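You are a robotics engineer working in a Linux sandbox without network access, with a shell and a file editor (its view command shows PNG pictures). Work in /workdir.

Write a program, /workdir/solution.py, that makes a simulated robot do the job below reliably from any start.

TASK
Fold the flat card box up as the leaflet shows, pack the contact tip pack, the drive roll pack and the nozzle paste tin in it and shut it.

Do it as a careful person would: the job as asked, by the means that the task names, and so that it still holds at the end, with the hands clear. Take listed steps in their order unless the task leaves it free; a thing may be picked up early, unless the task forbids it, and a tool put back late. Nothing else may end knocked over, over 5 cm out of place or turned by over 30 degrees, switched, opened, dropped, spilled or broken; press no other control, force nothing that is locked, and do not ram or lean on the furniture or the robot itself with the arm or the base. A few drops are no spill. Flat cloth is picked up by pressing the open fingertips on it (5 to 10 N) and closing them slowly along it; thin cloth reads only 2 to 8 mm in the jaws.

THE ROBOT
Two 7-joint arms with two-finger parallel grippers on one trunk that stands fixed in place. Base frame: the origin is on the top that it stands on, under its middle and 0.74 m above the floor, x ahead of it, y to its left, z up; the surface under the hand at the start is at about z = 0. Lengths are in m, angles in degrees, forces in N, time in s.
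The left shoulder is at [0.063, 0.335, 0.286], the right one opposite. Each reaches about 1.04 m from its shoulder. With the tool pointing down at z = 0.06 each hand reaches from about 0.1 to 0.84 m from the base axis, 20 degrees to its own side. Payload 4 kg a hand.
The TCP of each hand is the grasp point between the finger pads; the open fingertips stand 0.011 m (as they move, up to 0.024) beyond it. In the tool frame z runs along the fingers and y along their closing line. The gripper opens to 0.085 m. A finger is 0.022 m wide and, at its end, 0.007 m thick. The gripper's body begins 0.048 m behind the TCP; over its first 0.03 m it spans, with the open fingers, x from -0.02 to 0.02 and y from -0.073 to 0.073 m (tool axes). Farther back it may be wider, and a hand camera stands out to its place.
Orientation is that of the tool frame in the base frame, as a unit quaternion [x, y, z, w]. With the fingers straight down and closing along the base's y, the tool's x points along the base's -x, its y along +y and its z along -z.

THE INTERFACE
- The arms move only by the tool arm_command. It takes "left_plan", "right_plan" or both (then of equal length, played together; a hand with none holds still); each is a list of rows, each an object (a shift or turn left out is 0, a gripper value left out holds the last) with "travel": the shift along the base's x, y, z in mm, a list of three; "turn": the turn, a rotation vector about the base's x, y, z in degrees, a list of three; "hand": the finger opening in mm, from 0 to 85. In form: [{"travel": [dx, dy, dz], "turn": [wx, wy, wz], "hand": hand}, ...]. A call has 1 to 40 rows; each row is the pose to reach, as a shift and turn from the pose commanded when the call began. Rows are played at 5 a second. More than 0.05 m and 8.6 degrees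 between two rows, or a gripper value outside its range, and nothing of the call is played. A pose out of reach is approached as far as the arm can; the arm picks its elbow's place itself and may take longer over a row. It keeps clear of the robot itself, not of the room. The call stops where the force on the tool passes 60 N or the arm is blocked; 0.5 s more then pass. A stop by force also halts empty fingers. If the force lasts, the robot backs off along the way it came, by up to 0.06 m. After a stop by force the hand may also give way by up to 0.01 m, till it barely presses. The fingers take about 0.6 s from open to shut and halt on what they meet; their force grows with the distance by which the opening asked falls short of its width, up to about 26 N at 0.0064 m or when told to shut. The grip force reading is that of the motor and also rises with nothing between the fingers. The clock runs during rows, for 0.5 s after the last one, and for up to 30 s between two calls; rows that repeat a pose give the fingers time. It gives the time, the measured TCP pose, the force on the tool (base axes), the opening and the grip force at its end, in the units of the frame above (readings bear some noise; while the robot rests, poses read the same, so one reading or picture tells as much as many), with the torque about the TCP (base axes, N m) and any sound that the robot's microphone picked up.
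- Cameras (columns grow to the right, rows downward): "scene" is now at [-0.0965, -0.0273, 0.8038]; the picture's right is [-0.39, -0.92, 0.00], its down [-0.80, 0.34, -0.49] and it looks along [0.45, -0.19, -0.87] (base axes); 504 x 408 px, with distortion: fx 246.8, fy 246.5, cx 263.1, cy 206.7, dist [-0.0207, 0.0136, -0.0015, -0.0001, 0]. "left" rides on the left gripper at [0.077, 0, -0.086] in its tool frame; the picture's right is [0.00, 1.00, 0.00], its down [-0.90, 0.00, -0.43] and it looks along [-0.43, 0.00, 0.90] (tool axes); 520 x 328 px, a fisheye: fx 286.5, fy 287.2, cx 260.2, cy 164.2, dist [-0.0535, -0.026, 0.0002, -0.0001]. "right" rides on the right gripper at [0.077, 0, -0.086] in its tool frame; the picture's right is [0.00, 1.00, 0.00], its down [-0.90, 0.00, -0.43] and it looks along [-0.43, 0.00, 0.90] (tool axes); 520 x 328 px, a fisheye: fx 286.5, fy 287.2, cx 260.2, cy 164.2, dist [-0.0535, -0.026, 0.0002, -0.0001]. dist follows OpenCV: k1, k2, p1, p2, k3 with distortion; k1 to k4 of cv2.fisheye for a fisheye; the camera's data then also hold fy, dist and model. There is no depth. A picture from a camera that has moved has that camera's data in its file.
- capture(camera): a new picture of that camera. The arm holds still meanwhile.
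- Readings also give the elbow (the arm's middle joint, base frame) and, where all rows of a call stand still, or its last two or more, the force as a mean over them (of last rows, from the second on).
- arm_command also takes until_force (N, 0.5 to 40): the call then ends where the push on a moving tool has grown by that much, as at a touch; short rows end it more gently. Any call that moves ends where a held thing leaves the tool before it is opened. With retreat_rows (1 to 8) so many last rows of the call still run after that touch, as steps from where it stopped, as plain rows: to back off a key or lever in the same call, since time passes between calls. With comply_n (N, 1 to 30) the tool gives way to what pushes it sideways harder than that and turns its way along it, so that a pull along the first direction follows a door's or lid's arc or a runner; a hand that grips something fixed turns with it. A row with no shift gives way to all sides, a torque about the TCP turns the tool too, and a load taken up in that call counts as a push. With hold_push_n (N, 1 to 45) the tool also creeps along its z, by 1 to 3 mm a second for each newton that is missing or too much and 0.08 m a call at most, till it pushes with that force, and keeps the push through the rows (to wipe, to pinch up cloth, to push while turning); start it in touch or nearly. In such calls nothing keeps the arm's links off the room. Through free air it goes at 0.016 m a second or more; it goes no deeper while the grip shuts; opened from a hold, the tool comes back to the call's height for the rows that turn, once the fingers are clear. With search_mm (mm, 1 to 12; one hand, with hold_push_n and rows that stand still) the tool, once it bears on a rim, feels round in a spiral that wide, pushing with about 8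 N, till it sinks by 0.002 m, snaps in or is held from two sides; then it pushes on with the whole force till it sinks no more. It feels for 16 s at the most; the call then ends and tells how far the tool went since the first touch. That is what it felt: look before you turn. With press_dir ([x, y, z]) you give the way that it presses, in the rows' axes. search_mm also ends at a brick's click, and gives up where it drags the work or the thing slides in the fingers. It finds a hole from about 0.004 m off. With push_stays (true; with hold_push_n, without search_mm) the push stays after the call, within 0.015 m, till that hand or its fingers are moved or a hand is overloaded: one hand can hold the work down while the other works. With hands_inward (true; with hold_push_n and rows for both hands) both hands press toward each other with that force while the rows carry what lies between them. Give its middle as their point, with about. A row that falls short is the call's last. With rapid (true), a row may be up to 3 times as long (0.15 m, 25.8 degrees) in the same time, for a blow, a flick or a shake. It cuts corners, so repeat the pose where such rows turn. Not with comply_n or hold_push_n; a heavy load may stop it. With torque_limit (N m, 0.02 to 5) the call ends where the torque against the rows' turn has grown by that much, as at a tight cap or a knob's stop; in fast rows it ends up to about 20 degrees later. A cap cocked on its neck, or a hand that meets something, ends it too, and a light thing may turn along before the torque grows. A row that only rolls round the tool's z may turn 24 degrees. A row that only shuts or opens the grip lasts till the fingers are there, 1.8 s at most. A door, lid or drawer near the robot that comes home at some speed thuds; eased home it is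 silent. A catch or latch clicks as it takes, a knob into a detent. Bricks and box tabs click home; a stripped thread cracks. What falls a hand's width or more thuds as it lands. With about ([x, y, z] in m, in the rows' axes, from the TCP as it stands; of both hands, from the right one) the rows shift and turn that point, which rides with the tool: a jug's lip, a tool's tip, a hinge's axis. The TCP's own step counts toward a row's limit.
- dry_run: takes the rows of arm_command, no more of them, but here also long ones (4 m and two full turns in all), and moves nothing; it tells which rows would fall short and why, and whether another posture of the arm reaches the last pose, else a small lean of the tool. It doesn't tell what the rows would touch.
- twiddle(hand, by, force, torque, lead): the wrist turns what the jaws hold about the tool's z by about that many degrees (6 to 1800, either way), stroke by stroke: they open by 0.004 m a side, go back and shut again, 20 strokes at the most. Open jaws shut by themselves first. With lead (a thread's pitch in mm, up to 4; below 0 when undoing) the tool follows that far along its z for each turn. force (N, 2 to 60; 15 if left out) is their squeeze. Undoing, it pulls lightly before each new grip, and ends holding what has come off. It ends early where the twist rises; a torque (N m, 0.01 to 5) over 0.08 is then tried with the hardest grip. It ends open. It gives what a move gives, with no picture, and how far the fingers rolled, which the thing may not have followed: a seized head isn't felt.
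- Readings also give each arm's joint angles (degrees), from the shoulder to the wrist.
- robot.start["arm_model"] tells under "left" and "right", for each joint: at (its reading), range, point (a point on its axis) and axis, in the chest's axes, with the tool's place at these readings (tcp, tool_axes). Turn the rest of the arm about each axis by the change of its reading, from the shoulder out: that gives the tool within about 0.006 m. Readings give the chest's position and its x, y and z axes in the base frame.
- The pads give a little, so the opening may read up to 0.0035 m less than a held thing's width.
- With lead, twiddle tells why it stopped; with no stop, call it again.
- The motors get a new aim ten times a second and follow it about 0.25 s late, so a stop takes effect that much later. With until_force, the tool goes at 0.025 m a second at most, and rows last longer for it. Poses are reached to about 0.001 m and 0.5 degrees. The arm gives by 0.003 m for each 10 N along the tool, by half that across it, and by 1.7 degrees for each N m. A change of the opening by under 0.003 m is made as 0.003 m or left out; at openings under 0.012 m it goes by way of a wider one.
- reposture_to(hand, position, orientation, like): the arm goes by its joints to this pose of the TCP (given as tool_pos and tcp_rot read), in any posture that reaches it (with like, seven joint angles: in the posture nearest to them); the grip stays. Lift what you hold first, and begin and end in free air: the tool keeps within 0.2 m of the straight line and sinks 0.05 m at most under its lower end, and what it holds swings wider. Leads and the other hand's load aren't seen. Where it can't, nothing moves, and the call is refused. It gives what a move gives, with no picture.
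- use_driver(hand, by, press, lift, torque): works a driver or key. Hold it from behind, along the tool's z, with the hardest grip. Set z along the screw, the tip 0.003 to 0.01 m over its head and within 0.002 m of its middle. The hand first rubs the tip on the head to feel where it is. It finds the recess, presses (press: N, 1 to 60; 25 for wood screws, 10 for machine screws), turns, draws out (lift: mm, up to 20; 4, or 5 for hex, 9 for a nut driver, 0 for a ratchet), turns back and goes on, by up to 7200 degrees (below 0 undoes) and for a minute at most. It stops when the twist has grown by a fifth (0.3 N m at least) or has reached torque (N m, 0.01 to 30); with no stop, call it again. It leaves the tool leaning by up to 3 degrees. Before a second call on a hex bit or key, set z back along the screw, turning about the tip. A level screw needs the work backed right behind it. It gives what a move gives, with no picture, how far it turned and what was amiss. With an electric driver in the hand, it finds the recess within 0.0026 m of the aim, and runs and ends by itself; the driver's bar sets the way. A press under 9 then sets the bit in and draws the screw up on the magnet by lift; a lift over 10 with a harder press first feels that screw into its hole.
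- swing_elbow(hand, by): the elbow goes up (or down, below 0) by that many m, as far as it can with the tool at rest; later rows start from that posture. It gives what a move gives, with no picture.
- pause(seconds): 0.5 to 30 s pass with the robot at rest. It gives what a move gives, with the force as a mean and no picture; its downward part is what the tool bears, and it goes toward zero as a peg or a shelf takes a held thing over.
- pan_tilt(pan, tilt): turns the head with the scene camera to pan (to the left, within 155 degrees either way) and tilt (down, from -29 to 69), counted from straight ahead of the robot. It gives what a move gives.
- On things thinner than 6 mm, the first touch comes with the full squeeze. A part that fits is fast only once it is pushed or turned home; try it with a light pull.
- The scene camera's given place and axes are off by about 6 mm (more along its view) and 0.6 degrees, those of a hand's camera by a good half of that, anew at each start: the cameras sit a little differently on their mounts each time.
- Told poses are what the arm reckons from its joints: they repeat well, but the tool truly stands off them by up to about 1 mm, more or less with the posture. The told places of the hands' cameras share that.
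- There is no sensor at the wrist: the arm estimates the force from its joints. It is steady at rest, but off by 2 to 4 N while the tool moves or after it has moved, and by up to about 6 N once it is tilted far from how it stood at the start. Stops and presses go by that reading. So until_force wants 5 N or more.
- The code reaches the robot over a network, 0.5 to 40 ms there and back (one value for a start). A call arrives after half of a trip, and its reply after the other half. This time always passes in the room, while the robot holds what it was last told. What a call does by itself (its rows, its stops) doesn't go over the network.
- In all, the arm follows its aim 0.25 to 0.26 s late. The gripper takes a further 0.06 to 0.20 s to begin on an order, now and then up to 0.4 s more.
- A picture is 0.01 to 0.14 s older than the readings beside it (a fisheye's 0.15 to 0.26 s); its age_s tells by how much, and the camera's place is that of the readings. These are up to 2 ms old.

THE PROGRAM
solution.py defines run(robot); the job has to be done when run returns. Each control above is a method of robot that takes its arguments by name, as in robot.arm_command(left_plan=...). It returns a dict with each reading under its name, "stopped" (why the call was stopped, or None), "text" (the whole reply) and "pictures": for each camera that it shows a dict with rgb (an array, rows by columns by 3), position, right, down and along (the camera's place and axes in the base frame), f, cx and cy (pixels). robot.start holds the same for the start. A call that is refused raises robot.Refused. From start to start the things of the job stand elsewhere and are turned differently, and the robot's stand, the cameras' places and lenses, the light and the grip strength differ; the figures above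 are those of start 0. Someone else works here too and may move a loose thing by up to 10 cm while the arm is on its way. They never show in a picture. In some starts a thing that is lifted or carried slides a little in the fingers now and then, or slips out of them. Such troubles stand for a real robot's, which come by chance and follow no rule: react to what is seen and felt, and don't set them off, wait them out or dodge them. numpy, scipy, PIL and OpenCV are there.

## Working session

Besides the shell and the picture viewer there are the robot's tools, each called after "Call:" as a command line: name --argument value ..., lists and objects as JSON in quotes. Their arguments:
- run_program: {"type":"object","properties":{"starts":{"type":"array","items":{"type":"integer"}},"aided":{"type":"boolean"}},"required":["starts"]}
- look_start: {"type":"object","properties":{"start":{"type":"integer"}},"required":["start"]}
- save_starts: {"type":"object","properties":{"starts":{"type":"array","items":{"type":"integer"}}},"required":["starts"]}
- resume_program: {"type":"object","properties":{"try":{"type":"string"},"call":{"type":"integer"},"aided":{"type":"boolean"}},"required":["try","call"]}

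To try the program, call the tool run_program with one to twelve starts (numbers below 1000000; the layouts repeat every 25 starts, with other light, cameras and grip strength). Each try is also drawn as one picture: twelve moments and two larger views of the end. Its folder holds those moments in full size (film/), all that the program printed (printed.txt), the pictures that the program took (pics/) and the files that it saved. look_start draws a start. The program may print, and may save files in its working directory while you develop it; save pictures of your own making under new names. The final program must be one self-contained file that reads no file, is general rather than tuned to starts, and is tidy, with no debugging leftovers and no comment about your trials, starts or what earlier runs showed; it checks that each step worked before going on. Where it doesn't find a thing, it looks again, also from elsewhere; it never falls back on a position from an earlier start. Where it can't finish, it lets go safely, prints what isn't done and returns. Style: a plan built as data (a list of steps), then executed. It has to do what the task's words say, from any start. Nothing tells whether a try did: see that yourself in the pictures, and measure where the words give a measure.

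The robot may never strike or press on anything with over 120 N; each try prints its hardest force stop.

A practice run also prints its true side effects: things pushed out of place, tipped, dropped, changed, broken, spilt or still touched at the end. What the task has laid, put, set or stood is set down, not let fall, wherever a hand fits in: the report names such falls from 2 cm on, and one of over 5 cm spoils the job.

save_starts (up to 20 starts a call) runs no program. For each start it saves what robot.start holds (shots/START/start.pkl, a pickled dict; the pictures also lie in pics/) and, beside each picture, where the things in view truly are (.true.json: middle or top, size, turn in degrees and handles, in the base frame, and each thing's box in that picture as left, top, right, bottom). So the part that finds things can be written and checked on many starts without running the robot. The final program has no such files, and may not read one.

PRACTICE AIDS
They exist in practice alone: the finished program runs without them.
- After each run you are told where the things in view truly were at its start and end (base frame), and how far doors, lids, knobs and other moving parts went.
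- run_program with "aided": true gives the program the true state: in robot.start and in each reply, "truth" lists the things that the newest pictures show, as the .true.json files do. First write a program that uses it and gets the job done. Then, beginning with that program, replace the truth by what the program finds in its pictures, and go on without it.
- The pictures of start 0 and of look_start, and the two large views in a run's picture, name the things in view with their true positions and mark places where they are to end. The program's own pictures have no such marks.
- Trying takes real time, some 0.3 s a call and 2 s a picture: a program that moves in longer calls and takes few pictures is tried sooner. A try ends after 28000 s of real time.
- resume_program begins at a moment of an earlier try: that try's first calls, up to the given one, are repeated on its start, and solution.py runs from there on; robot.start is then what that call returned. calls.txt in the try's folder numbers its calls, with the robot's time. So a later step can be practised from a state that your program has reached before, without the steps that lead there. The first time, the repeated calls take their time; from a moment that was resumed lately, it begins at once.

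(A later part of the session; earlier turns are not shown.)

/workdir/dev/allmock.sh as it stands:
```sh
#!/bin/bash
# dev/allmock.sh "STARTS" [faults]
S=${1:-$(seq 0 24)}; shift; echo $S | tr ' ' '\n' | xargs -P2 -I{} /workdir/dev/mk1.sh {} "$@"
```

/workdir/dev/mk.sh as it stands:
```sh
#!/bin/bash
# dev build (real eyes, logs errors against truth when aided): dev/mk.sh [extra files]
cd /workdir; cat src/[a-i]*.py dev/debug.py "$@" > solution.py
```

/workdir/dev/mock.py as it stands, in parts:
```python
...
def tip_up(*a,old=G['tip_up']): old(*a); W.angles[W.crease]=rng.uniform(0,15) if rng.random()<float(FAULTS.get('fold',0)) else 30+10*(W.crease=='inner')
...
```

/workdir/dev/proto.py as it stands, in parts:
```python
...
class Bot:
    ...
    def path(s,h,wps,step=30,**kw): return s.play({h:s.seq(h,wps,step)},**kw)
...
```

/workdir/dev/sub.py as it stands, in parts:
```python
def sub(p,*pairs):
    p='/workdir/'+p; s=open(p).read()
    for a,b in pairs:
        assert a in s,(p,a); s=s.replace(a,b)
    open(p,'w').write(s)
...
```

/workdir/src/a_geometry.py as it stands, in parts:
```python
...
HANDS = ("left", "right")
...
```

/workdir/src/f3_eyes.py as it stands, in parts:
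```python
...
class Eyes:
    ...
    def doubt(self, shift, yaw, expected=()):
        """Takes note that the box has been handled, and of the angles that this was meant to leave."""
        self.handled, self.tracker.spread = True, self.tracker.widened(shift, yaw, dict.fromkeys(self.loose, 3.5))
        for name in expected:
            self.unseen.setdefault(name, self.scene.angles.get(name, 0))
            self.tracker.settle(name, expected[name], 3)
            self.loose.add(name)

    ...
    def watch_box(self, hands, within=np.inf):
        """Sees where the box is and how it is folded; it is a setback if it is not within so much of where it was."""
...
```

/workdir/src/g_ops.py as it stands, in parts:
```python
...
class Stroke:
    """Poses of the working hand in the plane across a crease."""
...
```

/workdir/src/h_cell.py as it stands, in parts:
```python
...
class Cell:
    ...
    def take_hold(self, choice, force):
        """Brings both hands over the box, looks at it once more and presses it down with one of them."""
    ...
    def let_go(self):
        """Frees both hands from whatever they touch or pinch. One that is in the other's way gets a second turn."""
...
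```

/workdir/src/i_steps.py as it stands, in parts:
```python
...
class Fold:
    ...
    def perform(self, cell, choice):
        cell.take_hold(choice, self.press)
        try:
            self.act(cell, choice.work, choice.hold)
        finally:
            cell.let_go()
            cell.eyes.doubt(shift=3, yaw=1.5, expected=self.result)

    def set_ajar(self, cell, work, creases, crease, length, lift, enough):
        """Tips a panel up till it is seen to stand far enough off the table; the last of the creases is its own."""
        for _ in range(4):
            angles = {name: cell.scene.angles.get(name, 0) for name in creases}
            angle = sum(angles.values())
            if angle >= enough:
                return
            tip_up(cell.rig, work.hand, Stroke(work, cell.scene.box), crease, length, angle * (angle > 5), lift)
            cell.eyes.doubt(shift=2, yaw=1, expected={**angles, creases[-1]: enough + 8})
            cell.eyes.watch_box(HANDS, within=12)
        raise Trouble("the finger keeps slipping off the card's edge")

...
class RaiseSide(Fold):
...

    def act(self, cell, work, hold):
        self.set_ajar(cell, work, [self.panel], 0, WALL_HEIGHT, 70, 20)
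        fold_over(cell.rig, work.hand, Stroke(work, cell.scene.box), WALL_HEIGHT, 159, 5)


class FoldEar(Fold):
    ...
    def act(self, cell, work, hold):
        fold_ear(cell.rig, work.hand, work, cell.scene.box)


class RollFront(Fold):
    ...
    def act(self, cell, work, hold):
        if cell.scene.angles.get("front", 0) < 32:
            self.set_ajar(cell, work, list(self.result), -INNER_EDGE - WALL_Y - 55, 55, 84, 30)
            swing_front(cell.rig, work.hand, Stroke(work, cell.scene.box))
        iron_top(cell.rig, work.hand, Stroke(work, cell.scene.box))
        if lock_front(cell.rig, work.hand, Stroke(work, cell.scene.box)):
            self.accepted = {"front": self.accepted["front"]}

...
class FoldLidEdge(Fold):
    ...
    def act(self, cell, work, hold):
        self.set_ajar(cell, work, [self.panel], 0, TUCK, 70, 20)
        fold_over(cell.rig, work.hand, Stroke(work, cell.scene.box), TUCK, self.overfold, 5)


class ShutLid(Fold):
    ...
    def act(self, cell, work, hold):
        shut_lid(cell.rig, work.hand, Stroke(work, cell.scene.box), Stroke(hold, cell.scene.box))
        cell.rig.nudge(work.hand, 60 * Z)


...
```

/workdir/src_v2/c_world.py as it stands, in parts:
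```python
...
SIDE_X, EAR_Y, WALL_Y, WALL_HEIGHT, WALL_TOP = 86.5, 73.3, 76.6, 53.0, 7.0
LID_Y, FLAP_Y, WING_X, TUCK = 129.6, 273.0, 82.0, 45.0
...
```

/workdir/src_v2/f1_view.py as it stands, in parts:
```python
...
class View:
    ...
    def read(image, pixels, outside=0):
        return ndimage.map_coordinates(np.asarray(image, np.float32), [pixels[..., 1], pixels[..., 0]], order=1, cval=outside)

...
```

```bash
cd /workdir && cat dev/sub.py dev/mk1.sh && python3 - <<'EOF'
import sys; sys.path.insert(0,'dev')
from sub import *
sub('src/i_steps.py',
("self.act(cell, choice.work, choice.hold)","self.act(cell, choice, choice.work)"),
("def set_ajar(self, cell, work, creases,","def set_ajar(self, cell, choice, creases,"),
("""            tip_up(cell.rig, work.hand, Stroke(work, cell.scene.box), crease, length, angle * (angle > 5), lift)
            cell.eyes.doubt(shift=2, yaw=1, expected={**angles, creases[-1]: enough + 8})
            cell.eyes.watch_box(HANDS, within=12)
""","""            tip_up(cell.rig, choice.work.hand, Stroke(choice.work, cell.scene.box), crease, length, angle * (angle > 5), lift)
            cell.let_go()
            cell.eyes.doubt(shift=3, yaw=1.5, expected={**angles, creases[-1]: enough + 8})
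            cell.take_hold(choice, self.press)
"""),
("self.set_ajar(cell, work, [self.panel], 0, WALL_HEIGHT","self.set_ajar(cell, choice, [self.panel], 0, WALL_HEIGHT"),
("self.set_ajar(cell, work, list(self.result)","self.set_ajar(cell, choice, list(self.result)"),
("self.set_ajar(cell, work, [self.panel], 0, TUCK","self.set_ajar(cell, choice, [self.panel], 0, TUCK"),
("Stroke(hold, cell.scene.box))","Stroke(choice.hold, cell.scene.box))"),
)
s=open('src/i_steps.py').read().replace("def act(self, cell, work, hold):","def act(self, cell, choice, work):")
open('src/i_steps.py','w').write(s)
EOF
cat dev/mock.py
```

```text
def sub(p,*pairs):
    p='/workdir/'+p; s=open(p).read()
    for a,b in pairs:
        assert a in s,(p,a); s=s.replace(a,b)
    open(p,'w').write(s)
def cut(p,a,b,new):
    p='/workdir/'+p; s=open(p).read(); i=s.index(a); j=s.index(b,i+1) if b else len(s)
    open(p,'w').write(s[:i]+new+s[j:])
#!/bin/bash
# mock one start with faults, short report: dev/mk1.sh START [faults]
cd /workdir; export OMP_NUM_THREADS=1 OPENBLAS_NUM_THREADS=1; f=/tmp/mock/$1.txt; timeout 500 python3 dev/mock.py "$@" > $f 2>&1
echo "$*: done $(grep -c ^Done $f) slides $(grep -c ^slide $f) drag $(grep -c DRAG $f) reach $(grep -c REACH $f) inspect $(grep -c inspect $f) faults $(grep -c FAULT $f) bad $(grep -c BAD $f) setbacks $(grep -c Setback $f) | $(grep -m1 'Not done' $f | cut -c10-) | $(grep -m1 Traceback $f) $(tail -1 $f | cut -c1-90)"
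"""Kinematic stand-in for the robot with a crude renderer. usage: mock.py START [fault ...]"""
import sys, os, pickle, json, numpy as np, time, cv2, types
from scipy.spatial.transform import Rotation as Rot
M=types.ModuleType('sol'); sys.modules['sol']=M; G=M.__dict__; exec(compile(open(os.environ.get('SOL','/workdir/solution.py')).read(),'solution.py','exec'),G)
N=int(sys.argv[1]); FAULTS=dict((f.split('=')[0],f.split('=')[1]) for f in sys.argv[2:]); os.makedirs('/tmp/mock',exist_ok=True)
G['MOCK']='/tmp/mock/states_'+sys.argv[1]; open(G['MOCK']+'.pkl','wb')
globals().update({k:v for k,v in G.items() if not k.startswith('__') and k not in('print','run')})
BL=eval(open('/workdir/dev/leaflets.txt').read()); rng=np.random.default_rng(N+int(FAULTS.get('seed',0)))
W=Scene(); HELD={}; FLAGS=set()
for f in ('scene','left','right'):
  for t in json.load(open(f'/workdir/shots/{N}/pics/000_{f}.true.json'))['things']:
    if 'centre' not in t: continue
    fr=flat_pose(t['centre'][0]*1000,t['centre'][1]*1000,t.get('yaw',0))
    if t['name']=='flat card box': W.box=fr
    elif t['name']=='leaflet': W.leaflet=fr
    elif t['name'] in ITEMS: W.items[t['name']]=fr
if N in BL: W.leaflet=flat_pose(*BL[N])
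if abs(yaw_of(W.box))<120: W.bench=flat_pose(0,0,-45)@flat_pose(304,105,0); W.bench_half=vec(594,353)
else: W.bench=flat_pose(0,0,90)@flat_pose(150*(W.box[1,3]>100),52,0); W.bench_half=vec(550+150*(W.box[1,3]>100),353)
for n in ITEMS:
    while n not in W.items:
        p=apply(W.box,vec(rng.uniform(-200,200),rng.uniform(-450,-250),0))
        if W.distance(p[None]+9*Z)[0]>60 and W.inset(p)>60: W.items[n]=flat_pose(*p[:2],rng.uniform(0,180))
COL=dict(zip(ITEMS,[(30,70,200),(30,150,60),(220,50,50)]))
def render(pic,st):
    v=View.__new__(View); v.lens=pic; v.told=pose(1000*np.array(pic['position']),np.column_stack([pic[k] for k in('right','down','along')])); v.camera=Camera(0); v.trim=pic['err']; eye=v.frame[:3,3]
    h,w=pic['rgb'].shape[:2]; im=np.full((2*h,2*w,3),170,np.uint8); polys=[]
    def paint(P,c):
        P=np.vstack([np.linspace(a,b,int(norm(b-a)/12)+1,endpoint=False) for a,b in zip(P,np.roll(P,-1,0))]); L=unapply(v.frame,P); r=np.hypot(L[:,0],L[:,1]); a=np.arctan2(r,L[:,2])
        if a.min()>1.01 and len(P)<60: return
        a=np.minimum(a,1.01); L=np.column_stack([L[:,:2]/r[:,None]*np.sin(a)[:,None],np.cos(a)])*500
        cv2.fillPoly(im,[((v.project(apply(v.frame,L))*2+.5)*16).astype(np.int32)],tuple(map(float,c)),shift=4)
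    def prism(F,O,z0,z1,c):
        lo,hi=[apply(F,O*vec(1,1,0)+z*Z) for z in(z0,z1)]; mid=(lo.mean(0)+hi.mean(0))/2
        for P in [lo,hi]+[np.array([lo[k-1],lo[k],hi[k],hi[k-1]]) for k in range(len(O))]:
            n=unit(np.cross(P[1]-P[0],P[2]-P[0])); n*=np.sign(n@(P.mean(0)-mid))
            if n@(eye-P[0])>0: polys.append((norm(P.mean(0)-eye)+1000*(P[:,2].max()<3.5),P,np.array(c)*(.62+.3*n[2]+.08*n[0])))
    sq=np.array([(-1,-1,0),(1,-1,0),(1,1,0),(-1,1,0)],float); hx,hy=W.bench_half
    paint(apply(W.bench,np.array([(-hx,hy,0),(hx,hy,0),(hx,hy,300),(-hx,hy,300)])),(70,70,70))
    for x in np.linspace(-hx,hx,9)[:-1]:
        for y in np.linspace(-hy,hy,5)[:-1]:
            c=apply(W.bench,vec(x+hx/8,y+hy/4,0))
            if unit(c-eye)@v.frame[:3,2]>.1: paint(apply(W.bench,sq*vec(hx/8+.5,hy/4+.5,0)+vec(x+hx/8,y+hy/4,0)),(112,128,142))
    F=panel_frames(W.angles)
    for n,p in PANELS.items(): prism(W.box@F[n],p.outline,0,3,(205,176,133))
    for n,f in W.items.items():
        it=ITEMS[n]; prism(f,item_points(it,0,0) if it.round else sq*it.size/2,it.bright_from,it.size[2],COL[n])
    polys.append((norm(apply(W.leaflet,120*Z)-eye),apply(W.leaflet,LEAFLET_FACE),(205,200,188)))
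    for _,P,c in sorted(polys,key=lambda p:-p[0]): paint(P,c)
    im=cv2.resize(im,(w,h),interpolation=cv2.INTER_AREA); v.light=im[...,0]
    for hd in HANDS:
        k=np.r_[:10] if hd==pic['cam'] else np.r_[:len(BALL_RADII)]; im[v.covered(v.ball_rims(body_balls(hd,np.array(st[hd+'_joint angles']),st[hd+'_gripper_width']*1000)[k],BALL_RADII[k]-3))]=60
    im[v.covered(v.ball_rims(TRUNK_BALLS[:,:3],TRUNK_BALLS[:,3]))]=50
    return im
TNAME={v:k for k,v in G.get('TN',{}).items()}
def truth():
    T=[dict(name=n,centre=f[:3,3]/1000,yaw=yaw_of(f),tilt=0) for n,f in [('flat card box',W.box),*W.items.items()]]
    return T+[dict(name='flat card box '+TNAME[k],centre=[0,0,0],now=W.angles.get(k,0)) for k in TNAME]
def shove(fr,others):
    for _ in range(200):
        new=shifted(fr,turn(Z,rng.uniform(0,360))@vec(rng.uniform(50,100),0,0))
        if others(new): return new
    return fr
class Mock:
    class Refused(Exception): pass
    def __init__(s,n):
        s.start=pickle.load(open(f'/workdir/shots/{n}/start.pkl','rb')); s.st={k:v for k,v in s.start.items()}; s.n=0; s.t=0; s.pt=s.start['head pan, tilt']; s.moves=0
        s.err={c:small_move(rng.normal(size=6)*np.repeat((4,.4) if c=='scene' else (2,.2),3)) for c in('scene',*HANDS)}
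    def reply(s,text=''):
        s.n+=1; o=dict(s.st); o.update(stopped=None,text=text,clock=round(s.t,1)); return o
    def tip(s,h):
        R=Rot.from_quat(s.st[h+'_tcp_rot']).as_matrix(); return pose(np.array(s.st[h+'_tool_pos'])*1000+24*R[:,2],R)
    def put(s,h,p,R,like=None):
        T=pose(np.array(p)*1000+24*R[:,2],R); q=nearest_posture(h,T,np.array(like if like is not None else s.st[h+'_joint angles']))
        m=np.minimum(q-JOINT_LOW,JOINT_HIGH-q).min()
        if m<2 or inverse(h,T)[2]<2: print('REACH',s.n+1,h,np.round(p,3),round(m),file=sys.stderr)
        s.st[h+'_tool_pos']=list(p); s.st[h+'_tcp_rot']=Rot.from_matrix(R).as_quat().tolist(); s.st[h+'_joint angles']=q
        if h in HELD: W.items[HELD[h][0]]=T@HELD[h][1]
    def drop(s,h):
        n=HELD.pop(h)[0]; f=W.items[n]; W.items[n]=pose([*f[:2,3],3*(W.box_distance(f[None,:3,3]*vec(1,1,0)+4*Z)[0]<2)],turn(Z,yaw_of(f))); s.st[h+'_finger_force']=0
    def hand(s,h,w):
        if w==0 and h not in HELD and 'fold' not in FLAGS and s.st[h+'_gripper_width']>.045:
            for n,f in W.items.items():
                if norm(f[:3,3]-s.tip(h)[:3,3])<20: HELD[h]=(n,np.linalg.inv(s.tip(h))@f); s.st[h+'_finger_force']=26
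        if w>0 and h in HELD: s.drop(h)
        s.st[h+'_gripper_width']=(ITEMS[HELD[h][0]].size[1] if h in HELD else w or 2.9*('flap' in FLAGS and s.tip(h)[2,3]>15))/1000
    def arm_command(s,**k):
        for h in HANDS:
            rows=k.get(h+'_plan')
            if not rows: continue
            p=np.array(s.st[h+'_tool_pos']); R=Rot.from_quat(s.st[h+'_tcp_rot']).as_matrix(); last=np.zeros(3); assert len(rows)<=40
            for i,r in enumerate(rows):
                t=np.array(r.get('travel',[0,0,0])); assert np.linalg.norm(t-last)<=50.01; last=t; assert 0<=r.get('hand',0)<=85
                if i%3==0 or i==len(rows)-1: s.put(h,p+t/1000,Rot.from_rotvec(np.radians(r.get('turn',[0,0,0]))).as_matrix()@R)
                if 'hand' in r: s.hand(h,r['hand'])
            s.t+=.5+.2*len(rows)
        return s.reply('heard: click, click' if 'click' in FLAGS and any(r.get('hand')==7 for h in HANDS for r in k.get(h+'_plan',[])) else '')
    def reposture_to(s,hand,position,orientation,like=None):
        s.t+=1+np.abs(np.array(like)-s.st[hand+'_joint angles']).max()/30; s.put(hand,position,Rot.from_quat(orientation).as_matrix(),like)
        if hand in HELD and rng.random()<float(FAULTS.get('slip',0)): print('FAULT slip',HELD[hand][0]); s.drop(hand); s.st[hand+'_gripper_width']=0
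        if rng.random()<float(FAULTS.get('box',0)):
            inside={n:np.linalg.inv(W.box)@f for n,f in W.items.items() if np.abs(unapply(W.box,f[:3,3])).max()<80}; V=replace(W,items={n:f for n,f in W.items.items() if n not in inside})
            W.box=shove(W.box,lambda b:V.distance(apply(b,card_points(W.angles)),card=True).min()>5 and W.inset(apply(b,FOOTING)).min()>20); W.items.update({n:W.box@f for n,f in inside.items()}); print('FAULT box')
        for n,f in W.items.items():
            if rng.random()<float(FAULTS.get('item',0)) and W.box_distance(f[None,:3,3])[0]>10 and f[2,3]<1:
                V=replace(W,items={k:x for k,x in W.items.items() if k!=n}); W.items[n]=shove(f,lambda g:min(V.distance(g[None,:3,3]+9*Z)[0],V.box_distance(g[None,:3,3])[0],V.inset(g[:3,3]))>50); print('FAULT item',n)
        return s.reply()
    def pause(s,seconds): assert .5<=seconds<=30; s.t+=seconds; return s.reply()
    def pan_tilt(s,pan,tilt): assert abs(pan)<=155 and -29<=tilt<=69; s.pt=(pan,tilt); return s.reply()
    def capture(s,camera):
        pic=dict(s.start['pictures'][camera],cam=camera,err=s.err[camera])
        if camera=='scene':
            R=turn(Z,s.pt[0])@turn(Y,s.pt[1]); F=pose(vec(-160,0,800)+turn(Z,s.pt[0])@vec(69,0,4),R@np.column_stack([-Y,-Z,X]))
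        else: a=unit(LENS_AXIS); F=s.tip(camera)@pose(LENS_PLACE,np.column_stack([Y,np.cross(a,Y),a]))
        pic.update(position=F[:3,3]/1000,right=F[:3,0],down=F[:3,1],along=F[:3,2]); pic['rgb']=render(pic,s.st); s.n+=1
        if 'dump' in FAULTS: cv2.imwrite(f'/tmp/mock/pic_{s.n}_{camera}.png',pic['rgb'][...,::-1])
        return dict(pictures={camera:pic},truth=truth(),text='',stopped=None)
Rig.bear=lambda s,h,t,f,l: s.move(h,s.loaded(h,t,f)) or t
def set_ajar(s,cell,work,creases,*a,old=Fold.set_ajar): W.crease=creases[-1]; old(s,cell,work,creases,*a)
Fold.set_ajar=set_ajar
def tip_up(*a,old=G['tip_up']): old(*a); W.angles[W.crease]=rng.uniform(0,15) if rng.random()<float(FAULTS.get('fold',0)) else 30+10*(W.crease=='inner')
G['tip_up']=tip_up
def hook(cls):
    act=cls.act
    def new(s,cell,work,hold):
        e=apart(cell.scene.box,W.box); fail=rng.random()<float(FAULTS.get('fold',0)) or e[0]>8
        if e[0]>4 or e[1]>2: print('BAD BOX',np.round(e,1))
        FLAGS.update(['fold']+['flap']*(cls is CreaseBack and not fail)+['click']*(cls is RollFront and not fail))
        try: act(s,cell,work,hold)
        finally: FLAGS.clear()
        if fail: return print('FAULT fold',s)
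        W.angles.update({k:v+rng.uniform(-1,2) for k,v in s.result.items()}); W.box=W.box@flat_pose(*rng.normal(0,1.5,2),rng.normal(0,.5))
    cls.act=new
for c in Fold.__subclasses__(): hook(c)
for name,sd in(('slide_by_wall',2),('drag_flat',10)):
    def new(rig,hand,grip,start,goal,old=G[name],sd=sd):
        FLAGS.add('fold'); old(rig,hand,grip,start,goal); FLAGS.clear(); b=goal@flat_pose(*rng.normal(0,sd,2),rng.normal(0,sd/4))
        for n,f in W.items.items():
            if np.abs(unapply(W.box,f[:3,3])).max()<80: W.items[n]=b@np.linalg.inv(W.box)@f
        W.box=b
    G[name]=new
if __name__=='__main__':
    m=Mock(N); t=time.time(); G['run'](m)
    print('mock ok',m.n,'calls',round(m.t),'s; cpu',round(time.time()-t),'inside',sum(np.abs(unapply(W.box,f[:3,3])).max()<70 for f in W.items.values()))
```

```bash
cd /workdir && dev/mk.sh && dev/allmock.sh "10 6"
```

```text
6: done 16 slides 8 drag 0 reach 0 inspect 1 faults 0 bad 0 setbacks 1 |  |  mock ok 672 calls 843 s; cpu 60 inside 3
10: done 16 slides 9 drag 0 reach 3 inspect 1 faults 0 bad 0 setbacks 0 |  |  mock ok 709 calls 899 s; cpu 68 inside 3
```

Call:
run_program --starts '[6,7,10,14,13,24,0,1]' --aided true

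```text
start 6: the program ran to its end; ended at 1148 s after 757 calls; force stops 0; side effects: none; picture: runs/077_start6/film.png
truly, at the start (base frame, m): flat card box middle [0.294, -0.431, 0.002], turned 17.0 degrees; contact tip pack middle [0.444, -0.634, 0.009], turned -123.0 degrees; flat card box inside top [0.294, -0.43, 0.003], turned 17.0 degrees; drive roll pack middle [0.516, -0.5, 0.009], turned -87.0 degrees; nozzle paste tin middle [0.558, -0.682, 0.01], turned -128.0 degrees; leaflet middle [0.455, -0.09, 0.133], turned -63.0 degrees; flat card box inner wall middle [0.342, -0.587, 0.002], turned to -0.0 degrees (shut 90.0, open 0.0); flat card box wall top middle [0.333, -0.559, 0.002], turned to -0.0 degrees (shut 90.0, open 0.0); flat card box right front ear middle [0.432, -0.496, 0.002], turned to -0.0 degrees (shut 90.0, open 0.0); flat card box front wall middle [0.325, -0.53, 0.002], turned to -0.0 degrees (shut 90.0, open 0.0); flat card box left front ear middle [0.216, -0.563, 0.002], turned to -0.0 degrees (shut 90.0, open 0.0); flat card box right side middle [0.402, -0.398, 0.002], turned to -0.0 degrees (shut 90.0, open 0.0); flat card box right lid wing middle [0.332, -0.206, 0.002], turned to 0.0 degrees (shut 90.0, open 0.0); flat card box left side middle [0.186, -0.465, 0.002], turned to -0.0 degrees (shut 90.0, open 0.0); flat card box right back ear middle [0.372, -0.3, 0.002], turned to 0.0 degrees (shut 90.0, open 0.0); flat card box back wall middle [0.264, -0.333, 0.002], turned to -0.0 degrees (shut 90.0, open 0.0)
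truly, at the end (base frame, m): flat card box middle [0.249, -0.183, 0.002], turned -153.0 degrees; leaflet middle [0.455, -0.09, 0.133], turned -63.0 degrees; flat card box wall top middle [0.215, -0.117, 0.055], turned to 80.1 degrees (shut 90.0, open 0.0); flat card box front wall middle [0.214, -0.114, 0.028], turned to 89.6 degrees (shut 90.0, open 0.0); flat card box lid flap middle [0.219, -0.124, 0.035], turned to 88.4 degrees (shut 90.0, open 0.0); flat card box inner wall middle [0.217, -0.12, 0.03], turned to 99.0 degrees (shut 90.0, open 0.0); flat card box left side middle [0.326, -0.144, 0.028], turned to 90.7 degrees (shut 90.0, open 0.0); flat card box lid middle [0.252, -0.189, 0.056], turned to 91.2 degrees (shut 90.0, open 0.0); flat card box back wall middle [0.284, -0.252, 0.028], turned to 87.6 degrees (shut 90.0, open 0.0); flat card box right lid wing middle [0.178, -0.222, 0.036], turned to 92.5 degrees (shut 90.0, open 0.0); flat card box right side middle [0.172, -0.221, 0.028], turned to 90.6 degrees (shut 90.0, open 0.0)
truly, parts that move: flat card box inner wall turns from 90 (shut) to 0 (open) degrees: -0 at the start, -0 to 113 on the way, 99 at the end; flat card box wall top turns from 90 (shut) to 0 (open) degrees: -0 at the start, -0 to 96.8 on the way, 80.1 at the end; flat card box right front ear turns from 90 (shut) to 0 (open) degrees: -0 at the start, -71 to 172 on the way, 89.6 at the end; flat card box front wall turns from 90 (shut) to 0 (open) degrees: -0 at the start, -0.1 to 91.1 on the way, 89.6 at the end; flat card box left front ear turns from 90 (shut) to 0 (open) degrees: -0 at the start, -72 to 172 on the way, 89.6 at the end; flat card box right side turns from 90 (shut) to 0 (open) degrees: -0 at the start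, -0 to 158.7 on the way, 90.6 at the end; flat card box right lid wing turns from 90 (shut) to 0 (open) degrees: 0 at the start, 0 to 157.9 on the way, 92.5 at the end; flat card box left side turns from 90 (shut) to 0 (open) degrees: -0 at the start, -0 to 159 on the way, 90.7 at the end

start 7: the program ran to its end; ended at 1013 s after 668 calls; force stops 0; side effects: none; picture: runs/077_start7/film.png
truly, at the start (base frame, m): flat card box middle [0.283, -0.417, 0.002], turned 28.0 degrees; contact tip pack middle [0.497, -0.547, 0.009], turned -136.0 degrees; flat card box inside top [0.282, -0.416, 0.003], turned 28.0 degrees; drive roll pack middle [0.608, -0.633, 0.009], turned 99.0 degrees; nozzle paste tin middle [0.424, -0.653, 0.01], turned -11.0 degrees; flat card box inner wall middle [0.359, -0.561, 0.002], turned to -0.0 degrees (shut 90.0, open 0.0); leaflet middle [0.538, -0.102, 0.133], turned -32.0 degrees; flat card box wall top middle [0.345, -0.535, 0.002], turned to -0.0 degrees (shut 90.0, open 0.0); flat card box front wall middle [0.331, -0.509, 0.002], turned to -0.0 degrees (shut 90.0, open 0.0); flat card box right front ear middle [0.431, -0.455, 0.002], turned to -0.0 degrees (shut 90.0, open 0.0); flat card box left front ear middle [0.231, -0.561, 0.002], turned to -0.0 degrees (shut 90.0, open 0.0); flat card box right side middle [0.382, -0.364, 0.002], turned to -0.0 degrees (shut 90.0, open 0.0); flat card box left side middle [0.183, -0.471, 0.002], turned to -0.0 degrees (shut 90.0, open 0.0); flat card box back wall middle [0.234, -0.326, 0.002], turned to -0.0 degrees (shut 90.0, open 0.0); flat card box right back ear middle [0.334, -0.274, 0.002], turned to 0.0 degrees (shut 90.0, open 0.0)
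truly, at the end (base frame, m): flat card box inside top [0.441, -0.358, 0.003], turned 73.0 degrees; leaflet middle [0.538, -0.102, 0.133], turned -32.0 degrees; flat card box left side middle [0.417, -0.441, 0.028], turned to 91.1 degrees (shut 90.0, open 0.0); flat card box wall top middle [0.513, -0.381, 0.055], turned to 79.8 degrees (shut 90.0, open 0.0); flat card box lid middle [0.436, -0.357, 0.051], turned to 94.6 degrees (shut 90.0, open 0.0); flat card box inner wall middle [0.509, -0.38, 0.03], turned to 99.3 degrees (shut 90.0, open 0.0); flat card box front wall middle [0.516, -0.382, 0.028], turned to 89.6 degrees (shut 90.0, open 0.0); flat card box lid flap middle [0.505, -0.378, 0.026], turned to 85.2 degrees (shut 90.0, open 0.0); flat card box back wall middle [0.369, -0.336, 0.028], turned to 87.9 degrees (shut 90.0, open 0.0)
truly, parts that move: flat card box inner wall turns from 90 (shut) to 0 (open) degrees: -0 at the start, -0 to 111.1 on the way, 99.3 at the end; flat card box wall top turns from 90 (shut) to 0 (open) degrees: -0 at the start, -0 to 96.7 on the way, 79.8 at the end; flat card box front wall turns from 90 (shut) to 0 (open) degrees: -0 at the start, -0.1 to 91.2 on the way, 89.6 at the end; flat card box right front ear turns from 90 (shut) to 0 (open) degrees: -0 at the start, -72 to 172 on the way, 89.6 at the end; flat card box left front ear turns from 90 (shut) to 0 (open) degrees: -0 at the start, -73.1 to 172 on the way, 89.6 at the end; flat card box right side turns from 90 (shut) to 0 (open) degrees: -0 at the start, -0 to 159 on the way, 90.5 at the end; flat card box left side turns from 90 (shut) to 0 (open) degrees: -0 at the start, -0 to 159.3 on the way, 91.1 at the end; flat card box back wall turns from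 90 (shut) to 0 (open) degrees: -0 at the start, -0.4 to 90.5 on the way, 87.9 at the end

start 10: the program ran to its end; ended at 1071 s after 736 calls; force stops 0; side effects: none; picture: runs/077_start10/film.png
truly, at the start (base frame, m): flat card box middle [0.27, -0.39, 0.002], turned 70.0 degrees; contact tip pack middle [0.36, -0.639, 0.009], turned 122.0 degrees; flat card box inside top [0.269, -0.389, 0.003], turned 70.0 degrees; drive roll pack middle [0.469, -0.545, 0.009], turned -60.0 degrees; nozzle paste tin middle [0.459, -0.68, 0.01], turned -27.0 degrees; leaflet middle [0.546, -0.211, 0.133], turned -66.0 degrees; flat card box left front ear middle [0.328, -0.531, 0.002], turned to -0.0 degrees (shut 90.0, open 0.0); flat card box inner wall middle [0.423, -0.445, 0.002], turned to -0.0 degrees (shut 90.0, open 0.0); flat card box wall top middle [0.395, -0.435, 0.002], turned to -0.0 degrees (shut 90.0, open 0.0); flat card box front wall middle [0.367, -0.425, 0.002], turned to -0.0 degrees (shut 90.0, open 0.0); flat card box left side middle [0.232, -0.496, 0.002], turned to -0.0 degrees (shut 90.0, open 0.0); flat card box right front ear middle [0.405, -0.318, 0.002], turned to -0.0 degrees (shut 90.0, open 0.0); flat card box right side middle [0.309, -0.283, 0.002], turned to -0.0 degrees (shut 90.0, open 0.0); flat card box right back ear middle [0.212, -0.249, 0.002], turned to 0.0 degrees (shut 90.0, open 0.0)
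truly, at the end (base frame, m): leaflet middle [0.546, -0.211, 0.133], turned -66.0 degrees; flat card box right lid wing middle [0.379, -0.284, 0.033], turned to 93.2 degrees (shut 90.0, open 0.0); flat card box right side middle [0.386, -0.285, 0.028], turned to 90.5 degrees (shut 90.0, open 0.0); flat card box back wall middle [0.273, -0.259, 0.028], turned to 87.8 degrees (shut 90.0, open 0.0); flat card box lid middle [0.307, -0.321, 0.053], turned to 93.3 degrees (shut 90.0, open 0.0)
truly, parts that move: flat card box left front ear turns from 90 (shut) to 0 (open) degrees: -0 at the start, -71.6 to 172.1 on the way, 89.6 at the end; flat card box inner wall turns from 90 (shut) to 0 (open) degrees: -0 at the start, -0 to 112.4 on the way, 98.3 at the end; flat card box wall top turns from 90 (shut) to 0 (open) degrees: -0 at the start, -0 to 93 on the way, 80.9 at the end; flat card box front wall turns from 90 (shut) to 0 (open) degrees: -0 at the start, -0.1 to 90.6 on the way, 89.5 at the end; flat card box left side turns from 90 (shut) to 0 (open) degrees: -0 at the start, -0 to 158.9 on the way, 90.8 at the end; flat card box right front ear turns from 90 (shut) to 0 (open) degrees: -0 at the start, -75.1 to 172.1 on the way, 89.6 at the end; flat card box right side turns from 90 (shut) to 0 (open) degrees: -0 at the start, -0 to 160 on the way, 90.5 at the end; flat card box right back ear turns from 90 (shut) to 0 (open) degrees: 0 at the start, -75.1 to 172.1 on the way, 90.9 at the end
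Setback: the card did not give way
Once more: roll the front wall over the ears and lock it
Setback: the card did not give way
Once more: roll the front wall over the ears and lock it
Setback: the card did not give way
Once more: roll the front wall over the ears and lock it
Setback: the card did not give way
Once more: roll the front wall over the ears and lock it

start 14: the program ran to its end; ended at 1004 s after 674 calls; force stops 0; side effects: none; picture: runs/077_start14/film.png
truly, at the start (base frame, m): flat card box middle [0.301, -0.362, 0.002], turned 66.0 degrees; contact tip pack middle [0.337, -0.615, 0.009], turned 99.0 degrees; flat card box inside top [0.299, -0.362, 0.003], turned 66.0 degrees; drive roll pack middle [0.418, -0.551, 0.009], turned 99.0 degrees; nozzle paste tin middle [0.485, -0.642, 0.01], turned -180.0 degrees; leaflet middle [0.561, -0.154, 0.133], turned -33.0 degrees; flat card box left front ear middle [0.349, -0.507, 0.002], turned to -0.0 degrees (shut 90.0, open 0.0); flat card box inner wall middle [0.45, -0.428, 0.002], turned to -0.0 degrees (shut 90.0, open 0.0); flat card box wall top middle [0.423, -0.416, 0.002], turned to -0.0 degrees (shut 90.0, open 0.0); flat card box front wall middle [0.396, -0.404, 0.002], turned to -0.0 degrees (shut 90.0, open 0.0); flat card box left side middle [0.255, -0.466, 0.002], turned to -0.0 degrees (shut 90.0, open 0.0); flat card box right front ear middle [0.44, -0.3, 0.002], turned to -0.0 degrees (shut 90.0, open 0.0); flat card box right side middle [0.347, -0.259, 0.002], turned to -0.0 degrees (shut 90.0, open 0.0); flat card box left back ear middle [0.162, -0.425, 0.002], turned to 0.0 degrees (shut 90.0, open 0.0)
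truly, at the end (base frame, m): leaflet middle [0.561, -0.154, 0.133], turned -33.0 degrees; flat card box back wall middle [0.256, -0.289, 0.028], turned to 87.8 degrees (shut 90.0, open 0.0); flat card box right lid wing middle [0.365, -0.298, 0.033], turned to 93.7 degrees (shut 90.0, open 0.0); flat card box right side middle [0.372, -0.297, 0.028], turned to 89.8 degrees (shut 90.0, open 0.0); flat card box lid middle [0.299, -0.345, 0.053], turned to 93.3 degrees (shut 90.0, open 0.0)
truly, parts that move: flat card box left front ear turns from 90 (shut) to 0 (open) degrees: -0 at the start, -73.3 to 172 on the way, 89.6 at the end; flat card box inner wall turns from 90 (shut) to 0 (open) degrees: -0 at the start, -0 to 104.5 on the way, 98.4 at the end; flat card box wall top turns from 90 (shut) to 0 (open) degrees: -0 at the start, -0 to 97.5 on the way, 80.7 at the end; flat card box front wall turns from 90 (shut) to 0 (open) degrees: -0 at the start, -0.1 to 91.2 on the way, 89.5 at the end; flat card box left side turns from 90 (shut) to 0 (open) degrees: -0 at the start, -0 to 159.4 on the way, 91.1 at the end; flat card box right front ear turns from 90 (shut) to 0 (open) degrees: -0 at the start, -76.4 to 172 on the way, 89.6 at the end; flat card box right side turns from 90 (shut) to 0 (open) degrees: -0 at the start, -0 to 160.4 on the way, 89.8 at the end; flat card box left back ear turns from 90 (shut) to 0 (open) degrees: 0 at the start, -73.3 to 172 on the way, 90.9 at the end

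start 13: the program ran to its end; ended at 1127 s after 772 calls; force stops 0; side effects: none; picture: runs/077_start13/film.png
truly, at the start (base frame, m): flat card box middle [0.085, -0.167, 0.002], turned -177.0 degrees; contact tip pack middle [0.155, 0.272, 0.009], turned 142.0 degrees; flat card box inside top [0.085, -0.168, 0.003], turned -177.0 degrees; drive roll pack middle [0.246, 0.243, 0.009], turned -83.0 degrees; nozzle paste tin middle [0.131, 0.107, 0.01], turned -119.0 degrees; flat card box left front ear middle [0.193, -0.059, 0.002], turned to -0.0 degrees (shut 90.0, open 0.0); flat card box left side middle [0.198, -0.161, 0.002], turned to -0.0 degrees (shut 90.0, open 0.0); flat card box inner wall middle [0.077, -0.004, 0.002], turned to -0.0 degrees (shut 90.0, open 0.0); flat card box wall top middle [0.078, -0.034, 0.002], turned to -0.0 degrees (shut 90.0, open 0.0); flat card box front wall middle [0.08, -0.063, 0.002], turned to -0.0 degrees (shut 90.0, open 0.0); flat card box left back ear middle [0.203, -0.263, 0.002], turned to 0.0 degrees (shut 90.0, open 0.0)
truly, at the end (base frame, m): flat card box middle [0.179, -0.136, 0.002], turned -51.0 degrees; flat card box right lid wing middle [0.233, -0.197, 0.034], turned to 92.0 degrees (shut 90.0, open 0.0); flat card box right side middle [0.234, -0.203, 0.028], turned to 90.1 degrees (shut 90.0, open 0.0); flat card box lid middle [0.185, -0.132, 0.055], turned to 92.2 degrees (shut 90.0, open 0.0); flat card box wall top middle [0.122, -0.182, 0.055], turned to 80.5 degrees (shut 90.0, open 0.0); flat card box lid flap middle [0.128, -0.177, 0.033], turned to 87.6 degrees (shut 90.0, open 0.0); flat card box back wall middle [0.24, -0.087, 0.028], turned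 to 87.7 degrees (shut 90.0, open 0.0); flat card box inner wall middle [0.125, -0.18, 0.03], turned to 98.6 degrees (shut 90.0, open 0.0); flat card box front wall middle [0.119, -0.184, 0.028], turned to 89.5 degrees (shut 90.0, open 0.0); flat card box left lid wing middle [0.131, -0.071, 0.034], turned to 92.9 degrees (shut 90.0, open 0.0); flat card box left side middle [0.125, -0.069, 0.028], turned to 90.6 degrees (shut 90.0, open 0.0)
truly, parts that move: flat card box left front ear turns from 90 (shut) to 0 (open) degrees: -0 at the start, -71.9 to 172 on the way, 89.6 at the end; flat card box left side turns from 90 (shut) to 0 (open) degrees: -0 at the start, -0 to 159 on the way, 90.6 at the end; flat card box inner wall turns from 90 (shut) to 0 (open) degrees: -0 at the start, -0 to 111.3 on the way, 98.6 at the end; flat card box wall top turns from 90 (shut) to 0 (open) degrees: -0 at the start, -0 to 97.6 on the way, 80.5 at the end; flat card box front wall turns from 90 (shut) to 0 (open) degrees: -0 at the start, -0.1 to 90.6 on the way, 89.5 at the end; flat card box left back ear turns from 90 (shut) to 0 (open) degrees: 0 at the start, -71.9 to 172.1 on the way, 90.7 at the end; flat card box left lid wing turns from 90 (shut) to 0 (open) degrees: 0 at the start, 0 to 159.1 on the way, 92.9 at the end; flat card box lid flap turns from 90 (shut) to 0 (open) degrees: 0 at the start, -21 to 119.7 on the way, 87.6 at the end

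start 24: the program ran to its end; ended at 980 s after 662 calls; force stops 0; side effects: none; picture: runs/077_start24/film.png
truly, at the start (base frame, m): flat card box middle [0.255, -0.331, 0.002], turned 54.0 degrees; contact tip pack middle [0.461, -0.638, 0.009], turned -64.0 degrees; flat card box inside top [0.254, -0.33, 0.003], turned 54.0 degrees; drive roll pack middle [0.421, -0.558, 0.009], turned -140.0 degrees; nozzle paste tin middle [0.551, -0.564, 0.01], turned 108.0 degrees; flat card box inner wall middle [0.387, -0.427, 0.002], turned to -0.0 degrees (shut 90.0, open 0.0); leaflet middle [0.45, -0.132, 0.133], turned -49.0 degrees; flat card box wall top middle [0.363, -0.41, 0.002], turned to -0.0 degrees (shut 90.0, open 0.0); flat card box front wall middle [0.339, -0.392, 0.002], turned to -0.0 degrees (shut 90.0, open 0.0); flat card box left front ear middle [0.272, -0.483, 0.002], turned to -0.0 degrees (shut 90.0, open 0.0); flat card box right front ear middle [0.405, -0.3, 0.002], turned to -0.0 degrees (shut 90.0, open 0.0); flat card box left side middle [0.189, -0.423, 0.002], turned to -0.0 degrees (shut 90.0, open 0.0); flat card box right back ear middle [0.239, -0.18, 0.002], turned to 0.0 degrees (shut 90.0, open 0.0); flat card box right side middle [0.322, -0.24, 0.002], turned to -0.0 degrees (shut 90.0, open 0.0); flat card box right lid wing middle [0.15, -0.129, 0.002], turned to 0.0 degrees (shut 90.0, open 0.0); flat card box back wall middle [0.172, -0.271, 0.002], turned to -0.0 degrees (shut 90.0, open 0.0)
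truly, at the end (base frame, m): flat card box middle [0.331, -0.365, 0.002], turned 153.0 degrees; flat card box lid middle [0.327, -0.372, 0.056], turned to 91.1 degrees (shut 90.0, open 0.0); flat card box left lid wing middle [0.401, -0.405, 0.036], turned to 92.2 degrees (shut 90.0, open 0.0); flat card box left side middle [0.408, -0.405, 0.028], turned to 89.7 degrees (shut 90.0, open 0.0); flat card box back wall middle [0.295, -0.434, 0.028], turned to 87.6 degrees (shut 90.0, open 0.0); flat card box wall top middle [0.364, -0.3, 0.055], turned to 81.4 degrees (shut 90.0, open 0.0); flat card box lid flap middle [0.36, -0.307, 0.036], turned to 88.5 degrees (shut 90.0, open 0.0); flat card box inner wall middle [0.362, -0.303, 0.029], turned to 97.7 degrees (shut 90.0, open 0.0); flat card box front wall middle [0.365, -0.297, 0.028], turned to 89.5 degrees (shut 90.0, open 0.0); flat card box right side middle [0.254, -0.326, 0.028], turned to 91.1 degrees (shut 90.0, open 0.0); leaflet middle [0.45, -0.132, 0.133], turned -49.0 degrees
truly, parts that move: flat card box inner wall turns from 90 (shut) to 0 (open) degrees: -0 at the start, -0 to 108.7 on the way, 97.7 at the end; flat card box wall top turns from 90 (shut) to 0 (open) degrees: -0 at the start, -0 to 97.6 on the way, 81.4 at the end; flat card box front wall turns from 90 (shut) to 0 (open) degrees: -0 at the start, -0 to 91 on the way, 89.5 at the end; flat card box left front ear turns from 90 (shut) to 0 (open) degrees: -0 at the start, -73.4 to 172.1 on the way, 89.6 at the end; flat card box right front ear turns from 90 (shut) to 0 (open) degrees: -0 at the start, -75.8 to 172 on the way, 89.6 at the end; flat card box left side turns from 90 (shut) to 0 (open) degrees: -0 at the start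, -0 to 159.4 on the way, 89.7 at the end; flat card box right back ear turns from 90 (shut) to 0 (open) degrees: 0 at the start, -75.8 to 172.1 on the way, 90.9 at the end; flat card box right side turns from 90 (shut) to 0 (open) degrees: -0 at the start, -0 to 160.2 on the way, 91.1 at the end

start 0: the program ran to its end; ended at 1159 s after 782 calls; force stops 0; side effects: none; picture: runs/077_start0/film.png
truly, at the start (base frame, m): flat card box middle [0.186, -0.211, 0.002], turned 45.0 degrees; contact tip pack middle [0.438, -0.366, 0.009], turned -162.0 degrees; flat card box inside top [0.184, -0.21, 0.003], turned 45.0 degrees; drive roll pack middle [0.445, -0.519, 0.009], turned 74.0 degrees; nozzle paste tin middle [0.328, -0.471, 0.01], turned 32.0 degrees; leaflet middle [0.347, -0.036, 0.133], turned -48.0 degrees; flat card box inner wall middle [0.3, -0.327, 0.002], turned to -0.0 degrees (shut 90.0, open 0.0); flat card box wall top middle [0.279, -0.306, 0.002], turned to -0.0 degrees (shut 90.0, open 0.0); flat card box left front ear middle [0.178, -0.364, 0.002], turned to -0.0 degrees (shut 90.0, open 0.0); flat card box front wall middle [0.258, -0.285, 0.002], turned to -0.0 degrees (shut 90.0, open 0.0); flat card box right front ear middle [0.338, -0.205, 0.002], turned to -0.0 degrees (shut 90.0, open 0.0); flat card box right side middle [0.266, -0.132, 0.002], turned to -0.0 degrees (shut 90.0, open 0.0)
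truly, at the end (base frame, m): flat card box middle [0.26, -0.326, 0.002], turned -138.0 degrees; leaflet middle [0.347, -0.036, 0.133], turned -48.0 degrees; flat card box left side middle [0.324, -0.269, 0.028], turned to 90.8 degrees (shut 90.0, open 0.0); flat card box wall top middle [0.211, -0.272, 0.055], turned to 81.4 degrees (shut 90.0, open 0.0); flat card box lid flap middle [0.216, -0.278, 0.037], turned to 88.9 degrees (shut 90.0, open 0.0); flat card box front wall middle [0.208, -0.269, 0.028], turned to 89.5 degrees (shut 90.0, open 0.0); flat card box inner wall middle [0.213, -0.275, 0.029], turned to 97.7 degrees (shut 90.0, open 0.0); flat card box lid middle [0.265, -0.332, 0.057], turned to 90.5 degrees (shut 90.0, open 0.0)
truly, parts that move: flat card box inner wall turns from 90 (shut) to 0 (open) degrees: -0 at the start, -0 to 110.9 on the way, 97.7 at the end; flat card box wall top turns from 90 (shut) to 0 (open) degrees: -0 at the start, -0 to 97.9 on the way, 81.4 at the end; flat card box left front ear turns from 90 (shut) to 0 (open) degrees: -0 at the start, -70.6 to 172 on the way, 89.6 at the end; flat card box front wall turns from 90 (shut) to 0 (open) degrees: -0 at the start, -0.1 to 90.6 on the way, 89.5 at the end; flat card box right front ear turns from 90 (shut) to 0 (open) degrees: -0 at the start, -72 to 172 on the way, 89.6 at the end; flat card box right side turns from 90 (shut) to 0 (open) degrees: -0 at the start, -0 to 159 on the way, 90.7 at the end; flat card box right back ear turns from 90 (shut) to 0 (open) degrees: 0 at the start, -71.9 to 172 on the way, 90.4 at the end; flat card box back wall turns from 90 (shut) to 0 (open) degrees: -0 at the start, -0.3 to 90.5 on the way, 87.5 at the end

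start 1: the program ran to its end; ended at 1263 s after 847 calls; force stops 0; side effects: none; picture: runs/077_start1/film.png
truly, at the start (base frame, m): flat card box middle [0.166, 0.147, 0.002], turned 174.0 degrees; contact tip pack middle [0.255, 0.374, 0.009], turned -73.0 degrees; flat card box inside top [0.166, 0.146, 0.003], turned 174.0 degrees; drive roll pack middle [0.205, 0.482, 0.009], turned -174.0 degrees; nozzle paste tin middle [0.211, 0.615, 0.01], turned 180.0 degrees; flat card box left back ear middle [0.268, 0.034, 0.002], turned to 0.0 degrees (shut 90.0, open 0.0); flat card box left side middle [0.278, 0.136, 0.002], turned to -0.0 degrees (shut 90.0, open 0.0); flat card box left lid wing middle [0.247, -0.066, 0.002], turned to 0.0 degrees (shut 90.0, open 0.0); flat card box left front ear middle [0.288, 0.238, 0.002], turned to -0.0 degrees (shut 90.0, open 0.0); flat card box back wall middle [0.155, 0.045, 0.002], turned to -0.0 degrees (shut 90.0, open 0.0); flat card box lid middle [0.145, -0.053, 0.002], turned to 0.0 degrees (shut 90.0, open 0.0); flat card box front wall middle [0.176, 0.25, 0.002], turned to -0.0 degrees (shut 90.0, open 0.0); flat card box wall top middle [0.179, 0.28, 0.002], turned to -0.0 degrees (shut 90.0, open 0.0); flat card box inner wall middle [0.182, 0.309, 0.002], turned to -0.0 degrees (shut 90.0, open 0.0); flat card box lid flap middle [0.136, -0.146, 0.002], turned to 0.0 degrees (shut 90.0, open 0.0); flat card box right back ear middle [0.043, 0.057, 0.002], turned to 0.0 degrees (shut 90.0, open 0.0)
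truly, at the end (base frame, m): flat card box middle [0.194, -0.008, 0.002], turned 37.0 degrees; contact tip pack middle [0.255, 0.374, 0.009], turned -73.0 degrees; flat card box inside top [0.193, -0.007, 0.003], turned 37.0 degrees; drive roll pack middle [0.205, 0.482, 0.009], turned -174.0 degrees; nozzle paste tin middle [0.211, 0.615, 0.01], turned 180.0 degrees; flat card box right side middle [0.262, 0.044, 0.028], turned to 90.7 degrees (shut 90.0, open 0.0); flat card box wall top middle [0.238, -0.067, 0.055], turned to 80.1 degrees (shut 90.0, open 0.0); flat card box right back ear middle [0.196, 0.084, 0.028], turned to 92.0 degrees (shut 90.0, open 0.0); flat card box inner wall middle [0.235, -0.064, 0.03], turned to 99.0 degrees (shut 90.0, open 0.0); flat card box front wall middle [0.24, -0.069, 0.028], turned to 89.6 degrees (shut 90.0, open 0.0); flat card box right lid wing middle [0.154, 0.209, 0.041], turned to 31.6 degrees (shut 90.0, open 0.0); flat card box left back ear middle [0.105, 0.016, 0.028], turned to 91.9 degrees (shut 90.0, open 0.0); flat card box back wall middle [0.132, 0.074, 0.005], turned to 6.9 degrees (shut 90.0, open 0.0); flat card box left side middle [0.125, -0.06, 0.028], turned to 90.6 degrees (shut 90.0, open 0.0); flat card box lid middle [0.075, 0.15, 0.03], turned to 10.7 degrees (shut 90.0, open 0.0); flat card box lid flap middle [0.032, 0.207, 0.073], turned to 64.2 degrees (shut 90.0, open 0.0)
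truly, parts that move: flat card box left back ear turns from 90 (shut) to 0 (open) degrees: 0 at the start, -73.4 to 172 on the way, 91.9 at the end; flat card box left side turns from 90 (shut) to 0 (open) degrees: -0 at the start, -0 to 159.4 on the way, 90.6 at the end; flat card box left lid wing turns from 90 (shut) to 0 (open) degrees: 0 at the start, 0 to 158 on the way, 92.8 at the end; flat card box left front ear turns from 90 (shut) to 0 (open) degrees: -0 at the start, -73.4 to 172 on the way, 89.6 at the end; flat card box back wall turns from 90 (shut) to 0 (open) degrees: -0 at the start, -0.4 to 90.5 on the way, 6.9 at the end; flat card box lid turns from 90 (shut) to 0 (open) degrees: 0 at the start, -0.2 to 21.1 on the way, 10.7 at the end; flat card box front wall turns from 90 (shut) to 0 (open) degrees: -0 at the start, -0.1 to 90.6 on the way, 89.6 at the end; flat card box wall top turns from 90 (shut) to 0 (open) degrees: -0 at the start, -0 to 97 on the way, 80.1 at the end
Setback: the box is not where it was
Once more: fold the lid's right wing
Setback: the box is not where it was
Once more: fold the lid's right wing
Setback: the box is not where it was
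Once more: fold the lid's right wing
Setback: the box is not where it was
Once more: fold the lid's right wing
Setback: the box is not where it was
Once more: fold the lid's right wing
Setback: the box is not where it was
Once more: fold the lid's right wing
Setback: the box is not where it was
Once more: fold the lid's right wing
Setback: the box is not where it was
Once more: fold the lid's right wing
Setback: the box is not where it was
Not done: fold the lid's right wing
```

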